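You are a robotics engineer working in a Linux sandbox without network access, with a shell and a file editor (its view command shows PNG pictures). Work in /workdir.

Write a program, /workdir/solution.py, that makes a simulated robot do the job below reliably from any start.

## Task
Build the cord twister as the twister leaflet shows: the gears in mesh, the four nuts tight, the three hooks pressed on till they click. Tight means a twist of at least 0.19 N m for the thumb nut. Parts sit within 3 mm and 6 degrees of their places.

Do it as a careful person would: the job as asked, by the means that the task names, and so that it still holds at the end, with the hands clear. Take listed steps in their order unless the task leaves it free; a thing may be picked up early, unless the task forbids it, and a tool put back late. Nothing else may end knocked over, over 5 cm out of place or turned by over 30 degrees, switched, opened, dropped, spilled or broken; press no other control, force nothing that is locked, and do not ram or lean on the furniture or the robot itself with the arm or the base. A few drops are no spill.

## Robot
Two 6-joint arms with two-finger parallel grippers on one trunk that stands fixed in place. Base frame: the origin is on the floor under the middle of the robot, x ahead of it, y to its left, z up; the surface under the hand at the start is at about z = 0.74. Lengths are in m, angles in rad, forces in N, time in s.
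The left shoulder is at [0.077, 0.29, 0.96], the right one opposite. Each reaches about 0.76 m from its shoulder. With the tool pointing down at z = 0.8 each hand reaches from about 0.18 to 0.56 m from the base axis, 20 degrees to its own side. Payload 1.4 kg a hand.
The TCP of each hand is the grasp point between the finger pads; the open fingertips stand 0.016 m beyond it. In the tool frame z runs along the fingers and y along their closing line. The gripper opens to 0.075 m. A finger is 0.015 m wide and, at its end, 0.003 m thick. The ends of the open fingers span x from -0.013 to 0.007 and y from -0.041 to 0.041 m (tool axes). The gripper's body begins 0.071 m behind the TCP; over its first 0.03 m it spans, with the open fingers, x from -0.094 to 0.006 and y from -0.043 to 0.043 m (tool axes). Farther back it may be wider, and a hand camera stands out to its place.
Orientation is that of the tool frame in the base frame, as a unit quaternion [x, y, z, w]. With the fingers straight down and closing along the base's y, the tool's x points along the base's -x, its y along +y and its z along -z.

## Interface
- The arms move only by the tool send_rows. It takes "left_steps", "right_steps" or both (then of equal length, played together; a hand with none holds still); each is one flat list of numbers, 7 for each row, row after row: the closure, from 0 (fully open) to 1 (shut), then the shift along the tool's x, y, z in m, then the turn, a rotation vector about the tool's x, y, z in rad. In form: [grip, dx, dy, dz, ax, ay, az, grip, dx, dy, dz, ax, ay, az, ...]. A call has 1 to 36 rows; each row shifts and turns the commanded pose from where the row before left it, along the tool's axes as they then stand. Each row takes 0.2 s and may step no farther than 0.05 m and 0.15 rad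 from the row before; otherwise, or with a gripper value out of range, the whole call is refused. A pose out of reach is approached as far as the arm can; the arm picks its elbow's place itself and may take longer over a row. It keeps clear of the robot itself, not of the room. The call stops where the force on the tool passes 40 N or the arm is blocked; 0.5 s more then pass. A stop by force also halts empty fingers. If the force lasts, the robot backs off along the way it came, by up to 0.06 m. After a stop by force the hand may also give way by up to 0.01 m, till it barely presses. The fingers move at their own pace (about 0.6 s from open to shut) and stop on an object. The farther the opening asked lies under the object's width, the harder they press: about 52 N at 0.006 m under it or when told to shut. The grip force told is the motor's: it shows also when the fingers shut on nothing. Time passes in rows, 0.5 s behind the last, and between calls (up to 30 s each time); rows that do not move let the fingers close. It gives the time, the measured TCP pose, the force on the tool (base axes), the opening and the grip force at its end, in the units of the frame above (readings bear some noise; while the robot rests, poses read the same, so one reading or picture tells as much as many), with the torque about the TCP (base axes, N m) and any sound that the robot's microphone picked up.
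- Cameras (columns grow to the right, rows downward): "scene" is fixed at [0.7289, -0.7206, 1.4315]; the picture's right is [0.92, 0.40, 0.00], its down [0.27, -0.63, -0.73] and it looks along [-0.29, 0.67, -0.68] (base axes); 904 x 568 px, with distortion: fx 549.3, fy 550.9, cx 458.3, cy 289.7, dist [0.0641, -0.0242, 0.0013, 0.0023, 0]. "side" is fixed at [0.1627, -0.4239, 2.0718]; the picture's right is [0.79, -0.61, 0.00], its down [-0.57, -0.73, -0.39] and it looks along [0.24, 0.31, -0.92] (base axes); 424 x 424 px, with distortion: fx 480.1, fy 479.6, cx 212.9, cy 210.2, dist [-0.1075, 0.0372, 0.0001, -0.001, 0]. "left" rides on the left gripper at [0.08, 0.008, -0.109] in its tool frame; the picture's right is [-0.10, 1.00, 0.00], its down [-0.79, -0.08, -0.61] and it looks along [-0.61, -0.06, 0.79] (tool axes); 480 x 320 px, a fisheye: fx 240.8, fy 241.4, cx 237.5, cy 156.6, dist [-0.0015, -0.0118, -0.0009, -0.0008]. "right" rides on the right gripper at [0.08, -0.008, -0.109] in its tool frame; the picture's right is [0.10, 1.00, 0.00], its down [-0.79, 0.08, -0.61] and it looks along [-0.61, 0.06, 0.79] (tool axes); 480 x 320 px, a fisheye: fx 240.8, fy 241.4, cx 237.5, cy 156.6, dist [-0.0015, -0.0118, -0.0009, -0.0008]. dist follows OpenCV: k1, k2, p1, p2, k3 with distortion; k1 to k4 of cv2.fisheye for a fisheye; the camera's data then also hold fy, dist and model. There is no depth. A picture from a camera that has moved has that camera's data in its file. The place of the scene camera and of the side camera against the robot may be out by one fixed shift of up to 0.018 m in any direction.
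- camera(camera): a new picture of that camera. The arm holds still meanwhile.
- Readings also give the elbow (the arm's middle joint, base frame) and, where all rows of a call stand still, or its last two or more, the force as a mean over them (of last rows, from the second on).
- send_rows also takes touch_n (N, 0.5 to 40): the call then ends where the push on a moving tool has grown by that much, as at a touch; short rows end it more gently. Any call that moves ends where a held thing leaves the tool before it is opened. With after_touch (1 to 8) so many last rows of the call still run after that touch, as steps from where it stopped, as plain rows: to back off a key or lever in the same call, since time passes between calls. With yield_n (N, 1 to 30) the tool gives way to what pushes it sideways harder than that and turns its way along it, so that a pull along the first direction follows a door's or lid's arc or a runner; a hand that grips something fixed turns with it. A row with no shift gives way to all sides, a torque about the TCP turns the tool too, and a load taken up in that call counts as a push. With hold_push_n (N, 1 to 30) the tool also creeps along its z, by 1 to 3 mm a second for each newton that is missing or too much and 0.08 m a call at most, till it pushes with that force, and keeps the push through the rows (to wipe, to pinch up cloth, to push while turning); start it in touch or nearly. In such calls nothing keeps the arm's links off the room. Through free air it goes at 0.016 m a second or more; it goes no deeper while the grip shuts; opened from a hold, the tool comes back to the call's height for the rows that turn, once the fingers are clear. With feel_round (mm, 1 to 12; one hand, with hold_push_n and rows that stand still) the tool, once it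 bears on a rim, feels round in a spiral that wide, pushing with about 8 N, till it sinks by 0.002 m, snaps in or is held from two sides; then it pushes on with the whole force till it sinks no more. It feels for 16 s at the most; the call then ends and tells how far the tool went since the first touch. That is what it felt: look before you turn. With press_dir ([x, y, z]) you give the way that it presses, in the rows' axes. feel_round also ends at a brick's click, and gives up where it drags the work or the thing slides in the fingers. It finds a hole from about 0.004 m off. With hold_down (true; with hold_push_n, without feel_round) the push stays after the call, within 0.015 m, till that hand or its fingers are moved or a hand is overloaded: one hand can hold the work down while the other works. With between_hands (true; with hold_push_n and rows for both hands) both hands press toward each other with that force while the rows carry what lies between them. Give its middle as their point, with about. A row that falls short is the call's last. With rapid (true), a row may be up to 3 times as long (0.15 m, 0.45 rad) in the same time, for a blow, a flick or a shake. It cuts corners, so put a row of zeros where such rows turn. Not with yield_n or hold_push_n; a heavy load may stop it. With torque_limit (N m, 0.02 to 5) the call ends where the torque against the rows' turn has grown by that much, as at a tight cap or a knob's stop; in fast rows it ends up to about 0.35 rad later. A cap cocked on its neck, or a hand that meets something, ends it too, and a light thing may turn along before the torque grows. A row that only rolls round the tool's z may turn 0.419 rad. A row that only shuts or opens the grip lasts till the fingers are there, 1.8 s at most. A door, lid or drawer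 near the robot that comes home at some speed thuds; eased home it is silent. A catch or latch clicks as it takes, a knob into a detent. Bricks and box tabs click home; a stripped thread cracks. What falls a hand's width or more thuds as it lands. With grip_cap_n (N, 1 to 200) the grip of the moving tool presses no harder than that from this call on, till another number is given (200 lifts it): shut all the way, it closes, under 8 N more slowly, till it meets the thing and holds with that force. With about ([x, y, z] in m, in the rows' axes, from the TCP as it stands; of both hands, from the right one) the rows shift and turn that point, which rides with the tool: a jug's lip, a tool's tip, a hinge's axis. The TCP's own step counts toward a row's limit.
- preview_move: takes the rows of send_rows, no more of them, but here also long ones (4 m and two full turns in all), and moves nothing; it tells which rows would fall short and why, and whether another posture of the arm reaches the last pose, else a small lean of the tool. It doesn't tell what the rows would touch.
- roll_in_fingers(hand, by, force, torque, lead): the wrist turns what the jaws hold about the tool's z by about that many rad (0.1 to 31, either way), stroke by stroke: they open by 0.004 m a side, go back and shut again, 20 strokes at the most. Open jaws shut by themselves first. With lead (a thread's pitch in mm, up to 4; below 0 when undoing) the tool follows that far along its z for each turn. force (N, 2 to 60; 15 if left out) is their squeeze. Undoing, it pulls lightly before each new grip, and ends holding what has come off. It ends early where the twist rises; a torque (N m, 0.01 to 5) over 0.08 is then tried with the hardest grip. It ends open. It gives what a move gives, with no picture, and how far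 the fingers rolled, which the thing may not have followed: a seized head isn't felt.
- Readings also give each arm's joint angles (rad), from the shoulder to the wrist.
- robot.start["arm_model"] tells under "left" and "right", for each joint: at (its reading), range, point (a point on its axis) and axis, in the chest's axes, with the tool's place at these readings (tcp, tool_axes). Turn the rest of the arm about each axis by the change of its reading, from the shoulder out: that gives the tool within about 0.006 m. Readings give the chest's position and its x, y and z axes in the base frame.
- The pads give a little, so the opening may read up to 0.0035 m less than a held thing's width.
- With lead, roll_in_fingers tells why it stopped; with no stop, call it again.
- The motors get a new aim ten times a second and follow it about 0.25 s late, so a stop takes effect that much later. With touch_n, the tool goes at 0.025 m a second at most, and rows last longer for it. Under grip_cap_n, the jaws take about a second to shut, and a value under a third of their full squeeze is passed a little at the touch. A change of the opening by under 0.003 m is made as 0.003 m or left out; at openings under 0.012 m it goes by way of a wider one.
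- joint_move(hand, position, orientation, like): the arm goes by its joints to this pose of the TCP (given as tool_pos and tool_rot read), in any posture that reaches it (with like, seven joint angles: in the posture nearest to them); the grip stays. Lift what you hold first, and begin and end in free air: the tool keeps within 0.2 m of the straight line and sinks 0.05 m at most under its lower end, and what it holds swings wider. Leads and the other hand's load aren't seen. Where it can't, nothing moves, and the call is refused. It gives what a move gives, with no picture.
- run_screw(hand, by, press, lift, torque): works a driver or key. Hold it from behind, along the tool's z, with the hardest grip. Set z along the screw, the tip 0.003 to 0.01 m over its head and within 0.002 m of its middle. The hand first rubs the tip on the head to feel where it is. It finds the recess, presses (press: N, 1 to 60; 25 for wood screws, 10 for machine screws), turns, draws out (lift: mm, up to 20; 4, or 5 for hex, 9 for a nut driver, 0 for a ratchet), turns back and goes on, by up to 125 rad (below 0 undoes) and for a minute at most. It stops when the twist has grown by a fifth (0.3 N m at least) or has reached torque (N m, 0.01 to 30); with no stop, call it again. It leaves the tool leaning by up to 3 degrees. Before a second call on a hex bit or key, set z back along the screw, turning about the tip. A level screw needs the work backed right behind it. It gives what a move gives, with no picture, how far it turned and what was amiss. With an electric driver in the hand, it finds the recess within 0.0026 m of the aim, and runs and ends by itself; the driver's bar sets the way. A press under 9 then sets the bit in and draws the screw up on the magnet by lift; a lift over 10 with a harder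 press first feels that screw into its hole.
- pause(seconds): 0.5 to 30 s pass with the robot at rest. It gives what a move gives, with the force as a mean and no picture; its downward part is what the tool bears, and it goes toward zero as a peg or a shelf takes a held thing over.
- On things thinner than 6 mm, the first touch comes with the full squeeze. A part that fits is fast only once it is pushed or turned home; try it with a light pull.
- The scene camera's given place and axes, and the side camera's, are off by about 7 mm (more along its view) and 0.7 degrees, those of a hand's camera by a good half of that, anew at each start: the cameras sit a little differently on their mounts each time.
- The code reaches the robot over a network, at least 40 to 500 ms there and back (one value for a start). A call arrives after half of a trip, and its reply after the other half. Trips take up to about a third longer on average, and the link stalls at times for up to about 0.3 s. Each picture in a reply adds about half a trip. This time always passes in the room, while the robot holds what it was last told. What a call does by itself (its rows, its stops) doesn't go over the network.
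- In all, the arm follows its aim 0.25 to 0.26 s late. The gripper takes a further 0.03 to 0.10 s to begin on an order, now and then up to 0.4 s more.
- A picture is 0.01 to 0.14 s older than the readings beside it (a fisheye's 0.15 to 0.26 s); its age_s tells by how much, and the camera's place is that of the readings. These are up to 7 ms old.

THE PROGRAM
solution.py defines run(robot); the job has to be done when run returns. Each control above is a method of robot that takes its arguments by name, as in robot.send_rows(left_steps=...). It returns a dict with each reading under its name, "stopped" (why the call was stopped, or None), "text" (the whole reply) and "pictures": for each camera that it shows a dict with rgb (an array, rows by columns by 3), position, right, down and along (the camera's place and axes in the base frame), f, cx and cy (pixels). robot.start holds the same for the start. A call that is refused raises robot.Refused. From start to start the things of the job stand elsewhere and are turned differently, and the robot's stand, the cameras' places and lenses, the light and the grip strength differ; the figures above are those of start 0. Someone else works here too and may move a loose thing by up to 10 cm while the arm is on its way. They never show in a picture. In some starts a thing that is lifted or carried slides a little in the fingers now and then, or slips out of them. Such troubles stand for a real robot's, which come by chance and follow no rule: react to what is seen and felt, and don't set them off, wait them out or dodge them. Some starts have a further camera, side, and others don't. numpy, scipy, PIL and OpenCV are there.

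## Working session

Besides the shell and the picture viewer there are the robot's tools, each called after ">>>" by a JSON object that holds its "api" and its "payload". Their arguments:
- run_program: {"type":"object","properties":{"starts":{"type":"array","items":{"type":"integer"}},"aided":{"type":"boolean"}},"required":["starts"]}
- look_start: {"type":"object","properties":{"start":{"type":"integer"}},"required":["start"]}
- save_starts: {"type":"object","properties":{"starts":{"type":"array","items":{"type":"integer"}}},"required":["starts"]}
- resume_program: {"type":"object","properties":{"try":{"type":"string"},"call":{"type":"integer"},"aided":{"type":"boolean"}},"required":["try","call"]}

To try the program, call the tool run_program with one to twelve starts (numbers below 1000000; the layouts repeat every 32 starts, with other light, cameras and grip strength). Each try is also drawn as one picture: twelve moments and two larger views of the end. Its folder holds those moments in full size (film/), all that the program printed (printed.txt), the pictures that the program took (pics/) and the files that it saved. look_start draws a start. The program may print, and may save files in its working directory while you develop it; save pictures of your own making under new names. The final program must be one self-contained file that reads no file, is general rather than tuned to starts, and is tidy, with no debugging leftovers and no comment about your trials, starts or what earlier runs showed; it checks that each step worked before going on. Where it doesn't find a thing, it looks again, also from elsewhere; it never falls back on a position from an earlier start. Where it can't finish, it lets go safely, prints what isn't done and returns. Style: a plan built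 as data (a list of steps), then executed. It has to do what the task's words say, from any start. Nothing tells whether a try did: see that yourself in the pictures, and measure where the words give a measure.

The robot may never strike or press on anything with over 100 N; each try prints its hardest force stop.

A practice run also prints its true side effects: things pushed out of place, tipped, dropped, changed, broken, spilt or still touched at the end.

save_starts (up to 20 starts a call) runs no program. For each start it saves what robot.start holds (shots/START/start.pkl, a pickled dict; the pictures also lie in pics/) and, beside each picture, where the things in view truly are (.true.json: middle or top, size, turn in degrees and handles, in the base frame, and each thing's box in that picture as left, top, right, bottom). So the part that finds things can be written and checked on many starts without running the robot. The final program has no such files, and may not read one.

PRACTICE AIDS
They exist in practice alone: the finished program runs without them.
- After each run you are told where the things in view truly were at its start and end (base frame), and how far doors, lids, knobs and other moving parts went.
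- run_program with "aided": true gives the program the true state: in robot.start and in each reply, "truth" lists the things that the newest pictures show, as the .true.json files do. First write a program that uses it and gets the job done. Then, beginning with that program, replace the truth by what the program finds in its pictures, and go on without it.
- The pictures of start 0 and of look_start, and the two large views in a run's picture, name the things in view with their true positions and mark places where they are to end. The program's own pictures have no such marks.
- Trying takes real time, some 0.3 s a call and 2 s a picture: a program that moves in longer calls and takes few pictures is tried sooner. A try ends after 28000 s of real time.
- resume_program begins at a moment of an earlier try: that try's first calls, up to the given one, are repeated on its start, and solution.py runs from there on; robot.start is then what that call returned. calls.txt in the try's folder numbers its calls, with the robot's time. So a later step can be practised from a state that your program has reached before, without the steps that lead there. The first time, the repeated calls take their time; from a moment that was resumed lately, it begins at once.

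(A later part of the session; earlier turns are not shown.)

```bash
cd /workdir && cat src/e_vision.py src/f_hand.py
```

```text
# ---------------------------------------------------------------- pictures

class Shot:
    """One picture with its lens, the camera's pose and the bodies of the hand that took it."""

    def __init__(self, picture):
        self.rgb = np.asarray(picture["rgb"])
        self.focal = np.array([picture["f"], picture.get("fy", picture["f"])], float)
        self.centre = np.array([picture["cx"], picture["cy"]], float)
        self.lens = np.array(picture.get("dist", np.zeros(5)), float)
        self.fisheye = picture.get("model") == "fisheye"
        axes = np.array([picture["right"], picture["down"], picture["along"]], float).T
        self.told = pose(Rotation.from_matrix(axes).as_matrix(), picture["position"])
        self.frame, self.blockers = self.told, []
        self.prepare()

    def prepare(self):
        self.image = cv2.GaussianBlur(self.rgb.astype(np.float32), (0, 0), 0.7)
        across, down = (cv2.Sobel(self.image, cv2.CV_32F, *order, scale=1 / 8) for order in ((1, 0), (0, 1)))
        xx, xy, yy = (across * across).sum(2), (across * down).sum(2), (down * down).sum(2)
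        self.grain = np.sqrt(np.median(xx + yy))
        self.slant = np.dstack([xx - yy, 2 * xy]) / (xx + yy + (3 + 2 * self.grain) ** 2)[..., None]

    @property
    def eye(self):
        return self.frame[:3, 3]

    def from_tool(self):
        """The same shot in the axes of the tool that took it."""
        shot = copy.copy(self)
        shot.frame, shot.blockers = inverse(self.tool) @ self.frame, [Body(self.blockers[0].shape, pose())]
        return shot

    def pixels(self, points):
        local = (np.asarray(points) - self.eye) @ self.frame[:3, :3]
        x, y, z = np.moveaxis(local, -1, 0)
        k = self.lens
        if self.fisheye:
            radius = np.hypot(x, y) + 1e-12
            angle = np.arctan2(radius, z)
            square = np.minimum(angle * angle, 2)
            gain = angle * (1 + square * (k[0] + square * (k[1] + square * (k[2] + square * k[3])))) / radius
            return np.stack([x * gain, y * gain], -1) * self.focal + self.centre
        x, y = x / np.maximum(z, 1e-3), y / np.maximum(z, 1e-3)
        square = np.minimum(x * x + y * y, 1.5)
        gain = 1 + square * (k[0] + square * (k[1] + square * k[4]))
        return np.stack([x * gain + 2 * k[2] * x * y + k[3] * (square + 2 * x * x),
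                         y * gain + 2 * k[3] * x * y + k[2] * (square + 2 * y * y)], -1) * self.focal + self.centre

    def rays(self, pixels):
        matrix = np.array([[self.focal[0], 0, self.centre[0]], [0, self.focal[1], self.centre[1]], [0, 0, 1]])
        straighten = cv2.fisheye.undistortPoints if self.fisheye else cv2.undistortPoints
        flat = straighten(np.array(pixels, float).reshape(-1, 1, 2), matrix, self.lens).reshape(-1, 2)
        return unit(np.c_[flat, np.ones(len(flat))]) @ self.frame[:3, :3].T

    def on_level(self, pixels, z):
        rays = self.rays(pixels)
        return self.eye + rays * ((z - self.eye[2]) / np.minimum(rays[:, 2], -0.02))[:, None]

    def shows(self, points, others=(), grown=-0.2 * MM):
        """Which points are inside the picture and behind neither the hand nor the other bodies."""
        pixels = self.pixels(points)
        seen = ((pixels > 3) & (pixels < np.array(self.rgb.shape[1::-1]) - 4)).all(1)
        if self.fisheye:
            seen &= np.linalg.norm((pixels - self.centre) / self.focal, axis=1) < 1
        for body, margin in [(b, 1.5 * MM) for b in self.blockers] + [(b, grown) for b in others]:
            if seen.any():
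                rays, centre = points[seen] - self.eye, body.middle - self.eye
                along = np.clip(rays @ centre / (rays * rays).sum(1), 0, 1)
                near = np.linalg.norm(along[:, None] * rays - centre, axis=1) < body.shape.radius + 2 * abs(margin)
                if near.any():
                    near = np.flatnonzero(seen)[near]
                    seen[near] = ~body.hides(self.eye, points[near], grown=margin)
        return seen

    def sample(self, pixels, image=None, smooth=cv2.INTER_LINEAR):
        image = self.image if image is None else image
        pixels = np.asarray(pixels, np.float32)
        flat = pixels.reshape(-1, 1, 2) if pixels.ndim < 3 else pixels
        values = cv2.remap(image, flat, None, smooth, borderMode=cv2.BORDER_REPLICATE)
        return values.reshape(pixels.shape[:-1] + image.shape[2:])

    def outline(self, body, others=()):
        """The body's visible edge points, their pixels and edge normals, and the share in view."""
        eye = apply(inverse(body.frame), self.eye)
        local, directions = body.shape.edges(eye)
        facing = ~body.shape.hides(eye, local)
        local, directions = local[facing], directions[facing]
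        seen = self.shows(apply(body.frame, local), others)
        local, directions = local[seen], directions[seen]
        pixels = self.pixels(apply(body.frame, local))
        along = unit(self.pixels(apply(body.frame, local + 1e-4 * directions)) - pixels)
        return local, pixels, np.c_[-along[:, 1], along[:, 0]], seen.mean()

    def agreement(self, pixels, normals):
        """Per edge point, from 1 on an edge that runs the right way to -1 on one that runs across."""
        double = np.c_[normals[:, 0] ** 2 - normals[:, 1] ** 2, 2 * normals[:, 0] * normals[:, 1]]
        return (self.sample(pixels, self.slant) * double).sum(-1)

    def nearest_edges(self, pixels, normals, sigma):
        """Offsets to the likeliest edge along each normal, and how much each one counts."""
        steps = np.arange(-np.ceil(2.5 * sigma) - 0.5, np.ceil(2.5 * sigma) + 0.51, 0.5)
        lines = pixels[:, None] + steps[:, None] * normals[:, None]
        along = np.c_[normals[:, 1], -normals[:, 0]][:, None]
        colour = sum(self.sample(lines + k * along, smooth=cv2.INTER_CUBIC) for k in (-1, 0, 1)) / 3
        slope, steps = np.linalg.norm(colour[:, 2:] - colour[:, :-2], axis=2), steps[1:-1]
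        peak = (slope[:, 1:-1] >= slope[:, :-2]) & (slope[:, 1:-1] > slope[:, 2:])
        score = peak * np.minimum(slope[:, 1:-1], 25) * np.exp(-0.5 * (steps[1:-1] / sigma) ** 2)
        row, best = np.arange(len(pixels)), score.argmax(1) + 1
        before, top, after = slope[row, best - 1], slope[row, best], slope[row, best + 1]
        offsets = steps[best] + np.clip(0.25 * (before - after) / np.minimum(before - 2 * top + after, -1e-6), -1, 1)
        return offsets, (score.max(1) > 0) * np.clip((top - 1 - self.grain) / 8, 0, 1)

    def match(self, body, others=()):
        """How well the body's outline lies on edges of the picture (0 to 1), and the share in view."""
        _, pixels, normals, share = self.outline(body, others)
        if len(pixels) < 8:
            return 0.0, 0.0
        offsets, weights = self.nearest_edges(pixels, normals, 1.0)
        straight = self.agreement(pixels + offsets[:, None] * normals, normals)
        return float(np.mean(weights * np.exp(-(offsets / 1.1) ** 2) * np.clip(straight * 2, 0, 1))), share

    def slide(self, body, others=()):
        """The body's frame, moved across the line of sight within its doubt to where it fits best, and that fit."""
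        _, pixels, normals, _ = self.outline(body, others)
        if len(pixels) < 8:
            return body.frame, 0.0
        middle = body.middle
        _, gain = jacobian(lambda step: self.pixels(middle + step), np.zeros(3))
        blur = gain @ body.doubt[:3, :3] @ gain.T + 0.01 * np.eye(2)
        reach = np.minimum(np.ceil(3 * np.sqrt(np.diag(blur) + 1)), 30)
        thin = slice(None, None, 1 + len(pixels) // 120)
        best = np.zeros(2)
        for xs, ys in ([np.arange(-r, r + 1, 2.0) for r in reach], [(-1, 0, 1)] * 2):
            shifts = best + np.stack(grid(xs, ys), -1)
            score = self.agreement(pixels[thin] + shifts[:, None], normals[thin]).mean(1)
            score -= 0.012 * (shifts @ np.linalg.inv(blur + np.eye(2)) * shifts).sum(1)
            best = shifts[score.argmax()]
        return shifted(body.frame, body.doubt[:3, :3] @ gain.T @ np.linalg.solve(blur, best)), float(score.max())


def fit(body, shots, others=(), start=None, sigmas=(2.5, 1.8, 1.3, 1.0, 1.0), noise=1.2):
    """The body's pose and doubt after matching its edges in the shots, weighed against what was known."""
    moved = Body(body.shape, body.frame if start is None else start)
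    known = np.linalg.inv(body.doubt)
    normal = known
    for sigma in sigmas:
        found = []
        for shot in shots:
            local, pixels, normals, _ = shot.outline(moved, others)
            if len(local) >= 8:
                offsets, weights = shot.nearest_edges(pixels, normals, sigma)
                targets = pixels + offsets[:, None] * normals
                weights = weights * np.clip(0.3 + 1.5 * shot.agreement(targets, normals), 0.05, 1)
                found.append((shot, local, normals, targets, weights))
        for _ in range(2):
            normal, pull = known, known @ difference(moved.frame, body.frame)
            for shot, local, normals, targets, weights in found:
                points = apply(moved.frame, local)
                miss, slope = jacobian(lambda s: ((shot.pixels(points + s) - targets) * normals).sum(1), np.zeros(3))
                slope = np.c_[slope, np.cross(points - moved.frame[:3, 3], slope)]
                weights = weights / (1 + (miss / (0.5 * sigma)) ** 2) / noise ** 2
                normal, pull = normal + slope.T @ (weights[:, None] * slope), pull + slope.T @ (weights * miss)
            moved.frame = nudged(moved.frame, -np.linalg.solve(normal, pull))
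    moved.doubt = np.linalg.inv(normal)
    return moved


def track(body, shot, others=()):
    """Follows a body into a new shot. Gives the body, how well it matches, and the share in view."""
    tries = [fit(body, [shot], others, start) for start in (body.frame, shot.slide(body, others)[0])]
    scores = [shot.match(found, others) for found in tries]
    best = int(scores[1][0] > scores[0][0] + 0.02)
    return tries[best], *scores[best]


# ---------------------------------------------------------------- hand

FINGER_BACK = np.array([(-7.2, 0, 16), (-17.7, 0, 5), (-27.2, 0, -10), (-36.6, 0, -25), (-46.9, 0, -40)])
FINGER_OUTSIDE = np.array([(6.3, 2.3, 16), (6.8, 4.2, 3), (6.7, 6.6, -10), (8.4, 9.4, -22), (8.6, 14.7, -35),
                           (9.0, 20.3, -50)])
# Cross sections of a finger: z, then from and to in x, then its thickness.
FINGER_CUTS = np.array([(16, -7, 6.5, 3), (3, -17, 7, 4.8), (-10, -27, 7, 7.2), (-22, -35, 8, 10), (-40, -49, 9, 18),
                        (-55, -72, 9, 23), (-71, -94, 9, 25)])
OPENING = 75 * MM


def hand_shape(width):
    """Fingers and palm, as they block the hand camera's view."""
    hulls = [box((-94, -46, -105), (9, 46, -66))]
    for side, (a, b) in itertools.product((1, -1), ((0, 2), (2, 3), (3, 6))):
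        hulls.append([(x, side * (width / MM / 2 + y), z) for z, back, front, thick in FINGER_CUTS[[a, b]]
                      for x in (back, front) for y in (0.6, thick)])
    return Shape(hulls=hulls)


@functools.lru_cache(maxsize=64)
def hand_balls(width):
    """Balls (x, y, z, radius) that fill the fingers, the palm and the wrist."""
    balls = []
    for z in (14.5, 11, 7, 3, -2, -7, -13, -20, -28, -38, -49, -61):
        back, front, thick = (np.interp(-z, -FINGER_CUTS[:, 0], FINGER_CUTS[:, k]) for k in (1, 2, 3))
        radius = thick / 2
        count = int(np.ceil((front - back - thick) / max(3.5, 1.3 * radius))) + 1
        balls += [(x, side * (width / MM / 2 + radius), z, radius)
                  for x in np.linspace(back + radius, front - radius, count) for side in (1, -1)]
    balls += [(x, y, -84, 16) for x in np.linspace(-80, -8, 5) for y in np.linspace(-34, 34, 5)]
    balls += [(-44, 0, z, 36) for z in (-120, -150, -180)] + [(-44, 0, -225, 48), (-95, 0, -168, 40)]
    return np.array(balls) * MM


def camera_balls(camera):
    """Balls that fill the hand camera and its rod."""
    lens = camera[:3, 3] / MM
    housing = lens - 4 * camera[:3, 2]
    balls = [(*(housing + camera[:3, :3] @ corner), 8) for corner in box((-6, -6, -6), (6, 6, 6))]
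    balls += [(*(lens + share * (np.array([-44, 0, -112]) - lens)), 6) for share in np.linspace(0.12, 0.75, 9)]
    return np.array(balls) * MM


class Hand:
    """Moves one arm. Its public poses are true ones; the motors' readings differ by the joint offsets."""

    def __init__(self, robot, side):
        start = robot.start
        self.robot, self.side = robot, side
        self.arm = Arm(start["arm_model"][side], np.array(start["chest position"]))
        self.told_mount = inverse(self.arm.start) @ Shot(start["pictures"][side]).told
        self.mount, self.offsets, self.stand = self.told_mount, np.zeros(6), np.zeros(3)
        self.command = self.arm.start
        self.gap, self.load, self.part, self.exit = OPENING, None, None, None
        self.note(start)

    def note(self, reply):
        self.reply = reply
        self.reading = pose(Rotation.from_quat(reply[self.side + "_tool_rot"]).as_matrix(),
                            reply[self.side + "_tool_pos"])
        self.width = reply[self.side + "_grip_width"]
        self.force, self.torque = (np.array(reply[self.side + name]) for name in ("_contact_force", "_ft_torque"))

    def true(self, reading):
        return self.frame_at(self.arm.joints(reading))

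    def joints(self, frame):
        return self.arm.joints(shifted(frame, -self.stand)) - self.offsets

    def frame_at(self, joints):
        return shifted(self.arm.forward(joints + self.offsets), self.stand)

    def margin(self, frame):
        return self.arm.margin(self.joints(frame))

    def balls(self, width, load=None):
        """Balls that fill the hand and the load, a body in the tool's axes."""
        balls = np.vstack([hand_balls(width), camera_balls(self.mount)])
        if load is None:
            return balls
        skin = apply(load.frame, np.vstack([load.shape.bulk.skin, load.shape.marks[::8, :3]]))
        return np.vstack([balls, np.c_[skin, np.zeros(len(skin))]])

    def within_reach(self, frame):
        return self.frame_at(np.clip(self.joints(frame), self.arm.low, self.arm.high))

    @property
    def frame(self):
        return self.true(self.reading)

    @property
    def aim(self):
        return self.true(self.command)

    def rows(self, frames, gaps, stride, twist):
        """Rows that take the command through the frames, none longer than stride or twist."""
        rows, command = [], self.command
        joints = np.clip(self.joints(np.array(frames)), self.arm.low, self.arm.high)
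        for target, gap in zip(self.arm.forward(joints), gaps):
            step = difference(target, command)
            count = int(np.ceil(max(np.linalg.norm(step[:3]) / stride, np.linalg.norm(step[3:]) / twist, 1e-9)))
            for _ in range(count):
                local = command[:3, :3].T @ step.reshape(2, 3).T / count
                command = nudged(command, step / count)
                rows.append(([float(np.clip(1 - gap / OPENING, 0, 1)), *local.T.ravel().tolist()], command))
        return rows

    def play(self, frames, gaps=None, rest=0, stride=0.045, twist=0.14, **options):
        """Commands the frames in turn and rests for some rows. Gives why it stopped early, if it did."""
        frames = list(frames) + [frames[-1]] * rest
        gaps = list(np.broadcast_to(self.gap if gaps is None else gaps, len(frames) - rest))
        rows = self.rows(frames, gaps + gaps[-1:] * rest, stride, twist)
        for first in range(0, len(rows), 36):
            chunk = rows[first:first + 36]
            reply = self.robot.send_rows(**{self.side + "_steps": [x for row, _ in chunk for x in row]}, **options)
            self.note(reply)
            self.command, self.gap = chunk[-1][1], (1 - chunk[-1][0][0]) * OPENING
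            if reply["stopped"] or "out of reach" in reply["text"]:
                self.command = self.reading
                return reply["stopped"] or "out of reach"
        return None

    def go(self, frames, rest=0, **options):
        """Moves through free air."""
        stopped = self.play(frames, rest=rest, **options)
        if stopped:
            raise Trouble(f"the {self.side} hand was stopped: {stopped}")

    def settle(self, target, within=0.5 * MM, tries=4):
        """Corrects for the joints' friction till the hand is at the target."""
        for _ in range(tries):
            miss = difference(target, self.frame)
            if np.linalg.norm(miss[:3]) < within and np.linalg.norm(miss[3:]) < 12 * within:
                break
            self.go([nudged(self.aim, 0.75 * miss)], rest=2)

    def anchor(self):
        """Makes the command known, by a move of the joints to the nearest pose with some reach to spare."""
        goal = self.arm.forward(np.clip(self.arm.joints(self.reading), self.arm.low + 0.05, self.arm.high - 0.05))
        like = np.maximum(self.reply[self.side + "_joint angles"], [-9, -9, -9, self.arm.low[2] + 0.1, -9, -9, -9])
        self.note(self.robot.joint_move(hand=self.side, position=goal[:3, 3].tolist(), like=like.tolist(),
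                                        orientation=Rotation.from_matrix(goal[:3, :3]).as_quat().tolist()))
        self.command = goal

    def lower(self, bottom, step=2.5 * MM, line=None):
        """Lowers the hand down to the height bottom, and tells whether it was held up before.

        While the hand is above the pose line, its load is steered to pass where that pose has it.
        """
        free = None
        while self.frame[2, 3] > bottom:
            before, aim = self.frame[2, 3], shifted(self.aim, -step * UP)
            if free is not None and line is not None and before > line[2, 3]:
                load = self.load.frame
                gains = [0.7, 0.7, 0, 0, 0, 0.6 * (self.load.shape.radius > 60 * MM)]
                aim = nudged(aim @ load, gains * difference(line @ load, self.frame @ load)) @ inverse(load)
            self.go([aim], rest=2, stride=5 * MM)
            state = np.array([self.frame[2, 3] - self.aim[2, 3], self.force[2]])
            free = state if free is None else free
            lag, push = state - free
            if lag > 5 * MM or push > 4 or (lag > 2 * MM and push > 1.5 and before - self.frame[2, 3] < 0.4 * step):
                return True
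        return False

    def ease(self):
        """Stops pressing."""
        self.go([self.frame], rest=2, stride=0.01, twist=0.04)

    def withdraw(self):
        """Goes straight back to where the hand last was in free air."""
        if self.exit is not None:
            self.go([self.exit], rest=3, stride=8 * MM, twist=0.05)
            self.exit = None

    def set_gap(self, gap, **options):
        self.go([self.aim], gaps=gap, **options)

    def look(self):
        shot = Shot(self.robot.camera(camera=self.side)["pictures"][self.side])
        shot.hand, shot.width, shot.reading = self, self.width, shot.told @ inverse(self.told_mount)
        self.place_shot(shot)
        return shot

    def place_shot(self, shot):
        shot.tool = self.true(shot.reading)
        shot.frame = shot.tool @ self.mount
        shot.blockers = [Body(hand_shape(shot.width), shot.tool)]


def find_mount(hand, shots):
    """The camera's true place on the hand, and its doubt, from the outline of the dark fingers."""
    def outline(shot, mount):
        shot.frame = mount
        marks, inward = [], []
        for side in (1, -1):
            for line, way in ((FINGER_BACK, side), (FINGER_OUTSIDE, -side)):
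                if line is FINGER_OUTSIDE or shot.width > 30 * MM:
                    marks.append(path_marks((line + (0, shot.width / MM / 2 + 0.6, 0)) * (1, side, 1), 2.5))
                    inward += [way] * len(marks[-1])
        points, directions = np.vstack(marks)[:, :3] * MM, np.vstack(marks)[:, 3:]
        pixels = shot.pixels(points)
        along = unit(shot.pixels(points + 1e-4 * directions) - pixels)
        normals = np.c_[-along[:, 1], along[:, 0]]
        return points, pixels, normals * (np.sign(normals[:, 0]) * inward)[:, None]

    def darkening(shot, pixels, normals, half):
        return (shot.sample(pixels - half * normals) - shot.sample(pixels + half * normals)).mean(-1)

    shifts = np.stack(grid(np.arange(-24, 25.0), np.arange(-24, 25.0)), -1)
    score = 0
    for shot in shots:
        _, pixels, normals = outline(shot, hand.told_mount)
        score = score + darkening(shot, pixels + shifts[:, None], normals, 3).clip(-30, 30).mean(1)
    sideways = -shifts[score.argmax()] / shots[0].focal * np.linalg.norm(hand.told_mount[:3, 3])
    mount = shifted(hand.told_mount, hand.told_mount[:3, :2] @ sideways)
    known = np.linalg.inv(spread(4 * MM, 0.35 * DEG))
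    for sigma in (5, 4, 3, 2, 1.5, 1, 1):
        normal, pull = known, known @ difference(mount, hand.told_mount)
        for shot in shots:
            points, pixels, normals = outline(shot, mount)
            steps = np.arange(-2 * sigma, 2 * sigma + 0.01, 0.1)
            contrast = darkening(shot, pixels + steps[:, None, None] * normals, normals, 0.8)
            best = (contrast * np.exp(-0.1 * (steps / sigma) ** 2)[:, None]).argmax(0)
            targets = pixels + steps[best, None] * normals

            def misses(step):
                shot.frame = nudged(mount, step)
                return ((shot.pixels(points) - targets) * normals).sum(1)

            miss, slope = jacobian(misses, np.zeros(6))
            weights = np.clip(contrast.max(0) / 12 - 0.2, 0, 1) / (1 + (miss / (0.6 * sigma)) ** 2) / len(shots)
            normal, pull = normal + slope.T @ (weights[:, None] * slope), pull + slope.T @ (weights * miss)
        mount = nudged(mount, -np.linalg.solve(normal, pull))
    return mount, np.linalg.inv(normal)
```

```bash
cd /workdir && cat src/g_space.py src/h_calibrate.py src/i_grasp.py
```

```text
# ---------------------------------------------------------------- free space

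def between(start, goal, count):
    return nudged(start, np.linspace(0, 1, count + 1)[:, None] * difference(goal, start))


def lengths(path, place, spin):
    """The lengths of a path's pieces, in units of place metres or spin radians, whichever is more."""
    steps = difference(path[1:], path[:-1])
    return np.maximum(np.linalg.norm(steps[:, :3], axis=1) / place, np.linalg.norm(steps[:, 3:], axis=1) / spin)


def clearance(balls, frames, bodies):
    """For each frame, the least gap between the balls that ride on it and the bodies."""
    points = apply(frames, balls[:, :3])
    low, high = points.min((0, 1)), points.max((0, 1))
    least = np.full(len(frames), 0.05)
    for body in bodies:
        if np.linalg.norm(body.middle - np.clip(body.middle, low, high)) < body.shape.radius + 0.1:
            near = body.distance(frames[:, :3, 3], 0.35) < 0.35
            gaps = body.distance(points[near], 0.1) - balls[:, 3]
            least[near] = np.minimum(least[near], gaps.min(1, initial=1))
    return least


def route(hand, start, goal, bodies, least_level, room=20 * MM):
    """Waypoints from start to goal that keep the hand and its load off the bodies; None if there are none."""
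    balls = hand.balls(max(hand.gap, hand.width), hand.load)

    def allowed(frames):
        return np.clip(hand.joints(frames), hand.arm.low, hand.arm.high)

    def raised(frames, level):
        lift = np.maximum(level - lowest_point(balls, frames), 0)
        return hand.frame_at(allowed(shifted(frames, np.outer(lift, UP))))

    short = np.linalg.norm(goal[:2, 3] - start[:2, 3]) < 40 * MM
    options = []
    for level in [0] * int(short) + list(np.arange(least_level, 0.97, 0.025)):
        first, last = allowed(raised(np.array([start, goal]), level))
        middle = raised(hand.frame_at(np.linspace(first, last, 3 + int(abs(last - first).max() / 0.025))), level)
        rise, sink = (between(a, b, 1 + int(lengths(np.array([a, b]), 8 * MM, 0.04)[0]))
                      for a, b in ((start, middle[0]), (middle[-1], goal)))
        path = np.concatenate([rise[:-1], middle, sink[1:]])
        gaps = clearance(balls, path, bodies)
        way = np.r_[0, np.cumsum(lengths(path, 1, 10))]
        lack = np.minimum(room, np.minimum(gaps[0] + 0.1 * way, gaps[-1] + 0.1 * (way[-1] - way))) - gaps
        if lack.max() < 2 * MM:
            return paced(path, gaps)
        if gaps[len(rise) - 1:].min() > min(gaps[-1], 4 * MM) - 2 * MM:
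            options.append((lack[len(rise) - 1:].max() + 0.02 * level, path, gaps))
    return paced(*min(options, key=lambda option: option[0])[1:]) if options else None


def paced(path, gaps):
    """Waypoints along the path, one for each row: the closer to something, the slower."""
    beats = np.r_[0, np.cumsum(lengths(path, np.clip(gaps[1:], 0.012, 0.043), 0.135))]
    at = np.interp(np.linspace(0, beats[-1], 2 + int(beats[-1])), beats, np.arange(len(path)))[1:]
    piece = np.minimum(at.astype(int), len(path) - 2)
    return nudged(path[piece], (at - piece)[:, None] * difference(path[piece + 1], path[piece]))


def viewpoints(hand, target, distances, rolls=(-80, -40, 0, 40, 80), sides=(0,)):
    """Reachable tool poses that put the target in the camera's view, with the lines of sight and their lengths."""
    sway, tilt, roll, lean, side, distance = grid(*map(np.radians, (range(-60, 61, 15), range(-20, 61, 10), rolls,
                                                                   (12, 20), sides)), distances)
    axes = tool_axes(heading(target - hand.arm.root) + sway, tilt) @ about("z", roll)
    sights = (axes @ unit(np.c_[-np.tan(lean), np.tan(side), np.ones(len(lean))])[..., None])[..., 0]
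    frames = pose(axes, target - distance[:, None] * sights - axes @ hand.mount[:3, 3])
    reached = hand.margin(frames) > 0.08
    return frames[reached], sights[reached], distance[reached]


def view_costs(sights, distances, elevation):
    return distances / 0.07 + abs(np.arcsin(-sights[:, 2]) - elevation) / (14 * DEG)


def lowest_point(balls, frames):
    return (frames[:, 2, 3:] + frames[:, 2, :3] @ balls[:, :3].T - balls[:, 3]).min(1)

# ---------------------------------------------------------------- calibration

def find_base(shot):
    """The base as this shot alone places it, found by its brown bushes on green; None if it is not seen."""
    red, green, blue = np.moveaxis(shot.image, -1, 0)
    brown = ((red - green) / (red + green + blue + 20) > 0.05) & (red > 1.3 * blue)
    plate = (green > 1.08 * red) & (green > 0.92 * blue)
    count, labels, stats, centres = cv2.connectedComponentsWithStats(brown.astype(np.uint8))
    spots = []
    for k in range(1, count):
        if 12 < stats[k, 4] < 1500:
            inner, outer = (cv2.dilate(np.uint8(labels == k), np.ones((n, n), np.uint8)) for n in (5, 9))
            if plate[outer > inner].mean() > 0.4:
                spots.append(centres[k])
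    if len(spots) < 4:
        return None
    spots = shot.on_level(spots, PLATE_LEVEL + 8 * MM)
    found = []
    for centre in spots:
        arms = spots[np.argsort(np.linalg.norm(spots - centre, axis=1))[1:4]] - centre
        star = np.mean(np.exp(3j * heading(arms)))
        if abs(star) > 0.8 and np.all(abs(np.linalg.norm(arms, axis=1) - SHAFT_CIRCLE * MM) < 10 * MM):
            for yaw in np.angle(star) / 3 + np.radians([0, 120, 240]):
                guess = pose(about("z", yaw), [*centre[:2], PLATE_LEVEL])
                rough = Body(BASE, guess, spread(10 * MM, 3 * DEG))
                body = fit(rough, [shot], sigmas=(5, 4, 3, 2, 1.5, 1, 1))
                found.append((shot.match(body)[0], body))
    score, body = max(found, key=lambda entry: entry[0], default=(0, None))
    return body if score > 0.3 else None


def calibrate(hands, views, base):
    """Finds the joint offsets, the camera mounts and the base's pose that agree with all views of the base.

    views holds, for each hand, pairs of a shot and the base's pose and doubt as that shot placed it.
    """
    mounts = [find_mount(hand, [shot for shot, _ in seen]) for hand, seen in zip(hands, views)]
    records = []
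    for hand, seen in zip(hands, views):
        for shot, body in seen:
            hand.place_shot(shot)
            doubt = body.doubt + spread(0.5 * MM, 0.12 * DEG)
            records.append((hand, hand.arm.joints(shot.reading), inverse(shot.frame) @ body.frame,
                            np.linalg.cholesky(np.linalg.inv(doubt)).T))

    def adopt(x):
        for hand, (mount, _), own in zip(hands, mounts, x[4:].reshape(2, 15)):
            hand.offsets, hand.stand, hand.mount = own[:6], own[6:9], nudged(mount, own[9:])
        return nudged(base.frame, [*x[:3], 0, 0, x[3]])

    def view_misses(x):
        frame = adopt(x)
        return np.array([weight @ difference(hand.frame_at(joints) @ hand.mount @ seen, frame)
                         for hand, joints, seen, weight in records])

    arm_doubt = np.diag(np.r_[np.radians([0.6, 0.8, 0.8, 2.5, 2.5, 2.5]), 8 * MM, 2 * MM, 1 * MM] ** 2)
    known = np.linalg.inv(block_diag(np.diag(np.r_[0.1, 0.1, 0.3 * MM, 1] ** 2),
                                     arm_doubt, mounts[0][1], arm_doubt, mounts[1][1]))
    x = np.zeros(len(known))
    for scale in (100, 30, 10, 5, 4, 4):
        misses, slopes = jacobian(view_misses, x)
        weights = 1 / (1 + (misses ** 2).sum(1) / scale ** 2)
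        x = x - np.linalg.solve(known + np.einsum("v,vij,vik->jk", weights, slopes, slopes),
                                known @ x + np.einsum("v,vij,vi->j", weights, slopes, misses))
    return Body(BASE, adopt(x), spread(0.7 * MM, 0.15 * DEG)), np.linalg.norm(view_misses(x), axis=1)


def consensus(bases):
    """The upright pose that most sightings of the base agree on."""
    frames = np.array([body.frame for body in bases])
    yaws = heading(frames[:, :3, 0])
    yaw = yaws[abs(wrap(yaws[:, None] - yaws)).sum(1).argmin()]
    alike = abs(wrap(yaws - yaw)) < 10 * DEG
    place = [*np.median(frames[alike, :2, 3], 0), PLATE_LEVEL]
    return Body(BASE, pose(about("z", yaw + np.median(wrap(yaws[alike] - yaw))), place))

# ---------------------------------------------------------------- grasps

SPARE_GAP = 10 * MM
FLIPPED = about("x", np.pi)


def pad_contact(points):
    """Which points (x, y, z in the tool's axes) lie between the finger pads."""
    x, z = points[..., 0] / MM, points[..., 2] / MM
    return (z < 15.5) & (z > -14) & (x < 6) & (x > np.interp(-z, -FINGER_CUTS[:, 0], FINGER_CUTS[:, 1]) + 1)


class Kind:
    """A kind of part, of which the kit has count.

    It shows on the chart's layer colour, at the height over the bench. holds are the round sections (bottom, top,
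    diameter) that the fingers may pinch. tilts are those at which it lies on a flat top, leans those at which it may
    lean on an edge. rests maps the tilts at which it may be let go to the tilts at which it then lies. teeth is how
    often its outline repeats in a turn, 0 if it is round. meshes tells that its turn matters, and flips that both
    ends are alike.
    """

    def __init__(self, name, count, shape, colour, height, holds, tilts, leans=(), rests=(), teeth=0, meshes=False,
                 flips=False):
        self.name, self.count, self.shape, self.colour, self.height = name, count, shape, colour, height * MM
        self.tilts, self.leans, self.rests = tilts, leans, dict(rests)
        self.teeth, self.meshes, self.flips = teeth, meshes, flips
        self.core = np.mean(holds[0][:2]) * MM * UP
        tables = [self.pinches(*np.array(hold) * MM) for hold in holds]
        self.grasps, self.widths, self.flaws = (np.concatenate(column) for column in zip(*tables))

    def pinches(self, bottom, top, width):
        """Tool poses in the part's axes that close along its y, with their widths and what each lacks in hold."""
        pads = np.array([(-4, 0, 0), (-2, 0, 5), (0, 0, 9), (0, 0, 12.5)]) * MM
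        heights = np.linspace(bottom + 2 * MM, top - 2 * MM, 2 + int((top - bottom) / (7 * MM)))
        tilt, pad, height = grid(np.radians(np.arange(-180, 180, 5)), np.arange(len(pads)), heights)
        axes = tool_axes(0, tilt)
        grasps = pose(axes, np.outer(height, UP) - (axes @ pads[pad][..., None])[..., 0])
        line = apply(inverse(grasps), np.outer(np.arange(bottom + 0.25 * MM, top, 0.5 * MM), UP))
        errors = 1.5 * MM * np.array([(1, 0, 0), (-1, 0, 0), (0, 0, 1), (0, 0, -1)])
        contact = np.min([pad_contact(line + error).sum(1) for error in errors], 0) * 0.5 * MM
        free = clearance(hand_balls(width + 4 * MM), grasps, [Body(self.shape, pose())])
        good = (contact > 1.9 * MM) & (free > 1.5 * MM)
        ahead = np.min([clearance(hand_balls(width + SPARE_GAP), shifted(grasps, 3 * MM * grasps[:, :3, :3] @ error),
                                  [Body(self.shape, pose())]) for error in unit(errors[:3])], 0)
        flaws = (1.5 * np.clip(1 - contact / (10 * MM), 0, 1) ** 2 + 0.5 * (pad == 3) + 0.1 * (pad == 2)
                 + 0.4 * np.clip(1 - ahead / (2 * MM), 0, 1))
        return grasps[good], np.full(good.sum(), width), flaws[good]


class Stances:
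    """The ways in which the hands can hold a part at any of the given frames, each with a cost.

    The costs first count reach and height alone; check adds the nearness of obstacles.
    """

    def __init__(self, hands, kind, frames, grasps, widths):
        self.hands, self.kind, self.frames = hands, kind, frames
        rise = frames[:, 2, :3] @ grasps[:, :3, :3].transpose(2, 1, 0)
        at, grasp = np.nonzero((rise[2] < -0.15) & (rise[0] < 0.7) & (abs(rise[1]) < 0.55))
        floors = np.minimum(apply(frames, kind.shape.skin)[..., 2].min(1), MAT_LEVEL).clip(TABLE_LEVEL)
        columns = []
        for k, hand in enumerate(hands):
            balls = hand.balls(20 * MM)
            balls = balls[ConvexHull(balls[:, :3]).vertices]
            for piece in np.array_split(np.arange(len(at)), 1 + len(at) // 20000):
                tools = frames[at[piece]] @ grasps[grasp[piece]]
                margin = hand.margin(tools)
                heights = tools[:, 2, 3:] + tools[:, 2, :3] @ balls[:, :3].T - balls[:, 3]
                room = np.minimum(heights.min(1) - TABLE_LEVEL, heights[:, balls[:, 2] > 0].min(1) - floors[at[piece]])
                good = (margin > 0.02) & (room > LEAST_ROOM)
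                tools, piece = tools[good], piece[good]
                cost = (np.clip(1 - margin[good] / 0.4, 0, 1) ** 2 + 0.6 * (1 + tools[:, 2, 2])
                        + 2 * abs(tools[:, 2, 1]) + 0.05 * abs(hand.joints(tools)[:, 5]))
                columns.append((np.full(len(piece), k), at[piece], grasp[piece], tools, cost, crowding(room[good])))
        self.hand, self.at, self.grasp, self.tools, self.plain, crowded = map(np.concatenate, zip(*columns))
        self.widths, self.cost = widths[self.grasp], self.plain + crowded
        self.checked, self.ways = np.zeros(len(self.cost), bool), np.tile(UP, (len(self.cost), 1))

    def check(self, chosen, obstacles):
        """Finds the way in and out of the chosen stances, straight up or along the fingers, and their true costs."""
        own = [Body(self.kind.shape, pose())]
        for k, width in set(zip(self.hand[chosen], self.widths[chosen])):
            these = chosen[(self.hand[chosen] == k) & (self.widths[chosen] == width)]
            hand, tools = self.hands[k], self.tools[these]
            balls, bodies = hand.balls(width + SPARE_GAP), obstacles(hand)
            to_part = inverse(self.frames[self.at[these]])

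            def scrapes(ways):
                return np.any([clearance(balls, to_part @ shifted(tools, s * MM * ways), own) < 1.5 * MM
                               for s in (6, 14, 24)], 0)

            ways = np.where(scrapes(UP)[:, None], -tools[:, :3, 2], UP)
            path = [tools, shifted(tools, 15 * MM * UP), shifted(tools, HOVER * ways)]
            room = np.min([clearance(balls, frames, bodies) - extra * MM for frames, extra in zip(path, (0, 1, 3))], 0)
            blocked = (room < LEAST_ROOM) | scrapes(ways) | (hand.margin(path[2]) < 0.01)
            self.cost[these] = np.where(blocked, np.inf, self.plain[these] + crowding(room))
            self.checked[these], self.ways[these] = True, ways


HOVER, LEAST_ROOM = 35 * MM, 1.5 * MM


def crowding(room):
    return 2 * np.clip(1 - room / (6 * MM), 0, 1) ** 2


def spins(frame, start=0.0):
    return frame @ pose(about("z", start + np.radians(np.arange(0, 360, 10))))


def laid_on(shape, axes, spot):
    """The frame with these axes in which the shape stands on the spot."""
    middle, lowest = axes @ shape.middle, (shape.skin @ axes[2]).min()
    return pose(axes, spot - [middle[0], middle[1], lowest])


def resting_frames(kind, spot):
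    """Frames in which the part may be let go on the spot, and a label of the pose that each one ends in."""
    frames, labels = [], []
    for (tilt, rest), sign, yaw in itertools.product(kind.rests.items(), (1, -1), range(0, 360, 20)):
        if tilt or sign > 0:
            frames.append(laid_on(kind.shape, about("z", yaw * DEG) @ about("y", sign * tilt * DEG), spot))
            labels.append((*spot, rest, (yaw + 90 - 90 * sign) % 360 if rest % 180 else 0))
    return frames, labels


class Move:
    """One pick and put: the hand, its pose and way out at either end, and the part's frame at the far end."""

    def __init__(self, part, stances, pick, put, final, cost):
        self.hand, self.width = stances.hands[stances.hand[pick]], stances.widths[pick]
        self.pick, self.put, self.final, self.cost = stances.tools[pick], stances.tools[put], final, cost
        self.pick_way, self.put_way = stances.ways[pick], stances.ways[put]
        self.goal = self.put @ inverse(self.pick) @ part.frame


def plan_move(hands, part, goals, spots, obstacles):
    """The first move of the cheapest chain that takes the part to a goal, setting it down on spots if need be.

    goals are pairs of a frame and a cost. The search runs over poses of the part and grasps, linked by stances.
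    """
    kind, axes = part.kind, part.frame[:3, :3]
    level = np.arctan2(-axes[2, 1], -axes[2, 0]) if abs(axes[2, 2]) < 0.99 else 0.0
    ends = [(frame, cost) for frame, cost in goals] + [(flipped(f, kind), cost) for f, cost in goals if kind.flips]
    frames = [spins(frame, level) for frame in [part.frame] + [frame for frame, _ in ends]]
    extra = np.repeat([0] + [cost for _, cost in ends], 36)
    places = [0] * 36 + [1] * 36 * len(ends)
    phases = list(np.arange(len(places)) % (36 // np.gcd(36, kind.teeth))) if kind.meshes else [0] * len(places)
    names = {}
    for spot in spots:
        resting, labels = resting_frames(kind, spot)
        frames.append(np.array(resting).reshape(-1, 4, 4))
        places += [names.setdefault(label, 2 + len(names)) for label in labels]
    stances = Stances(hands, kind, np.concatenate(frames), kind.grasps, kind.widths)
    padding = np.zeros(len(places) - len(extra), int)
    place, extra, phase = (np.r_[column, padding][stances.at] for column in (places, extra, phases))
    _, grasp = np.unique((phase * 2 + stances.hand) * len(kind.grasps) + stances.grasp, return_inverse=True)
    flaws = kind.flaws[stances.grasp]

    def least(index, values):
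        found = np.full(max(len(names) + 2, index.max(initial=0) + 1), np.inf)
        np.minimum.at(found, index, values)
        return found

    def spread_from(source, leave, arrive):
        """Least costs from the source pose to each stance's pose and grasp."""
        at_pose = np.where(np.arange(len(names) + 2) == source, 0, np.inf)
        for _ in range(3 if spots else 1):
            in_hand = least(grasp, at_pose[place] + leave)
            at_pose = np.minimum(at_pose, least(place, in_hand[grasp] + arrive))
        return at_pose[place], in_hand[grasp]

    for _ in range(200):
        picks = np.where(place == 1, np.inf, stances.cost + flaws + 3 * (place > 1))
        puts = np.where(place == 0, np.inf, stances.cost + extra)
        before_pick, before_put = spread_from(0, picks, puts)
        after_put, after_pick = spread_from(1, puts, picks)
        through = np.minimum(before_pick + picks + after_pick, before_put + puts + after_put)
        best = through.min(initial=np.inf)
        if np.isinf(best):
            return None
        if np.all(stances.checked[through < best + 1e-6]):
            pick = np.where(place == 0, picks + after_pick, np.inf).argmin()
            put = np.where(grasp == grasp[pick], puts + after_put, np.inf).argmin()
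            return Move(part, stances, pick, put, place[put] == 1, best)
        waiting = np.flatnonzero(~stances.checked & np.isfinite(through))
        stances.check(waiting[np.argsort(through[waiting])[:150]], obstacles)
    return None


def flipped(frame, kind):
    return frame @ pose(FLIPPED, 2 * kind.shape.middle[2] * UP)


DRIVE = Kind("drive gear", 1, DRIVE_GEAR, "red", 30, [(43.2, 54.5, 15.8), (54.5, 68, 7.4), (34, 43.2, 53.5)],
             (0, 54, 133), (40, 68, 106, 120), {54: 54, 40: 54, 70: 54}, teeth=20)
PINION = Kind("small gear", 3, SMALL_GEAR, "detail", 16, [(20.8, 32.2, 15.8), (32.2, 50, 7.4)],
              (0, 39, 115), (25, 55, 98, 128), {39: 39, 55: 39}, teeth=12, meshes=True)
SLEEVE = Kind("spacer", 4, SPACER, "dark", 14, [(0, 35.5, 15.8)],
              (0, 90), (74,), {0: 0, 90: 90, 180: 180}, flips=True)
THUMB_NUT = Kind("thumb nut", 4, NUT, "yellow", 8, [(6, 14, 24.8)],
                 (0, 46, 90, 180), (14, 30, 60, 75, 110, 135, 160), {0: 0, 12: 0, 50: 50, 65: 50, 90: 90, 100: 90})
STRAND_HOOK = Kind("hook", 3, HOOK, "detail", 8, [(0, 17, 17.4)],
                   (0, 90), (55, 73, 107), {0: 0, 12: 0, 90: 90}, teeth=1)
LID = Kind("cover", 1, COVER, "yellow", 12, [(4, 22.5, 21.6)], (0,), rests={0: 0}, teeth=1, meshes=True)
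KINDS = (LID, DRIVE, PINION, THUMB_NUT, SLEEVE, STRAND_HOOK)


class Part(Body):
    """A part of the kit. seat is where it has been fitted, and unsure tells that it may have moved."""

    def __init__(self, kind, frame, doubt):
        super().__init__(kind.shape, frame, doubt)
        self.kind, self.seat, self.unsure = kind, None, False
```

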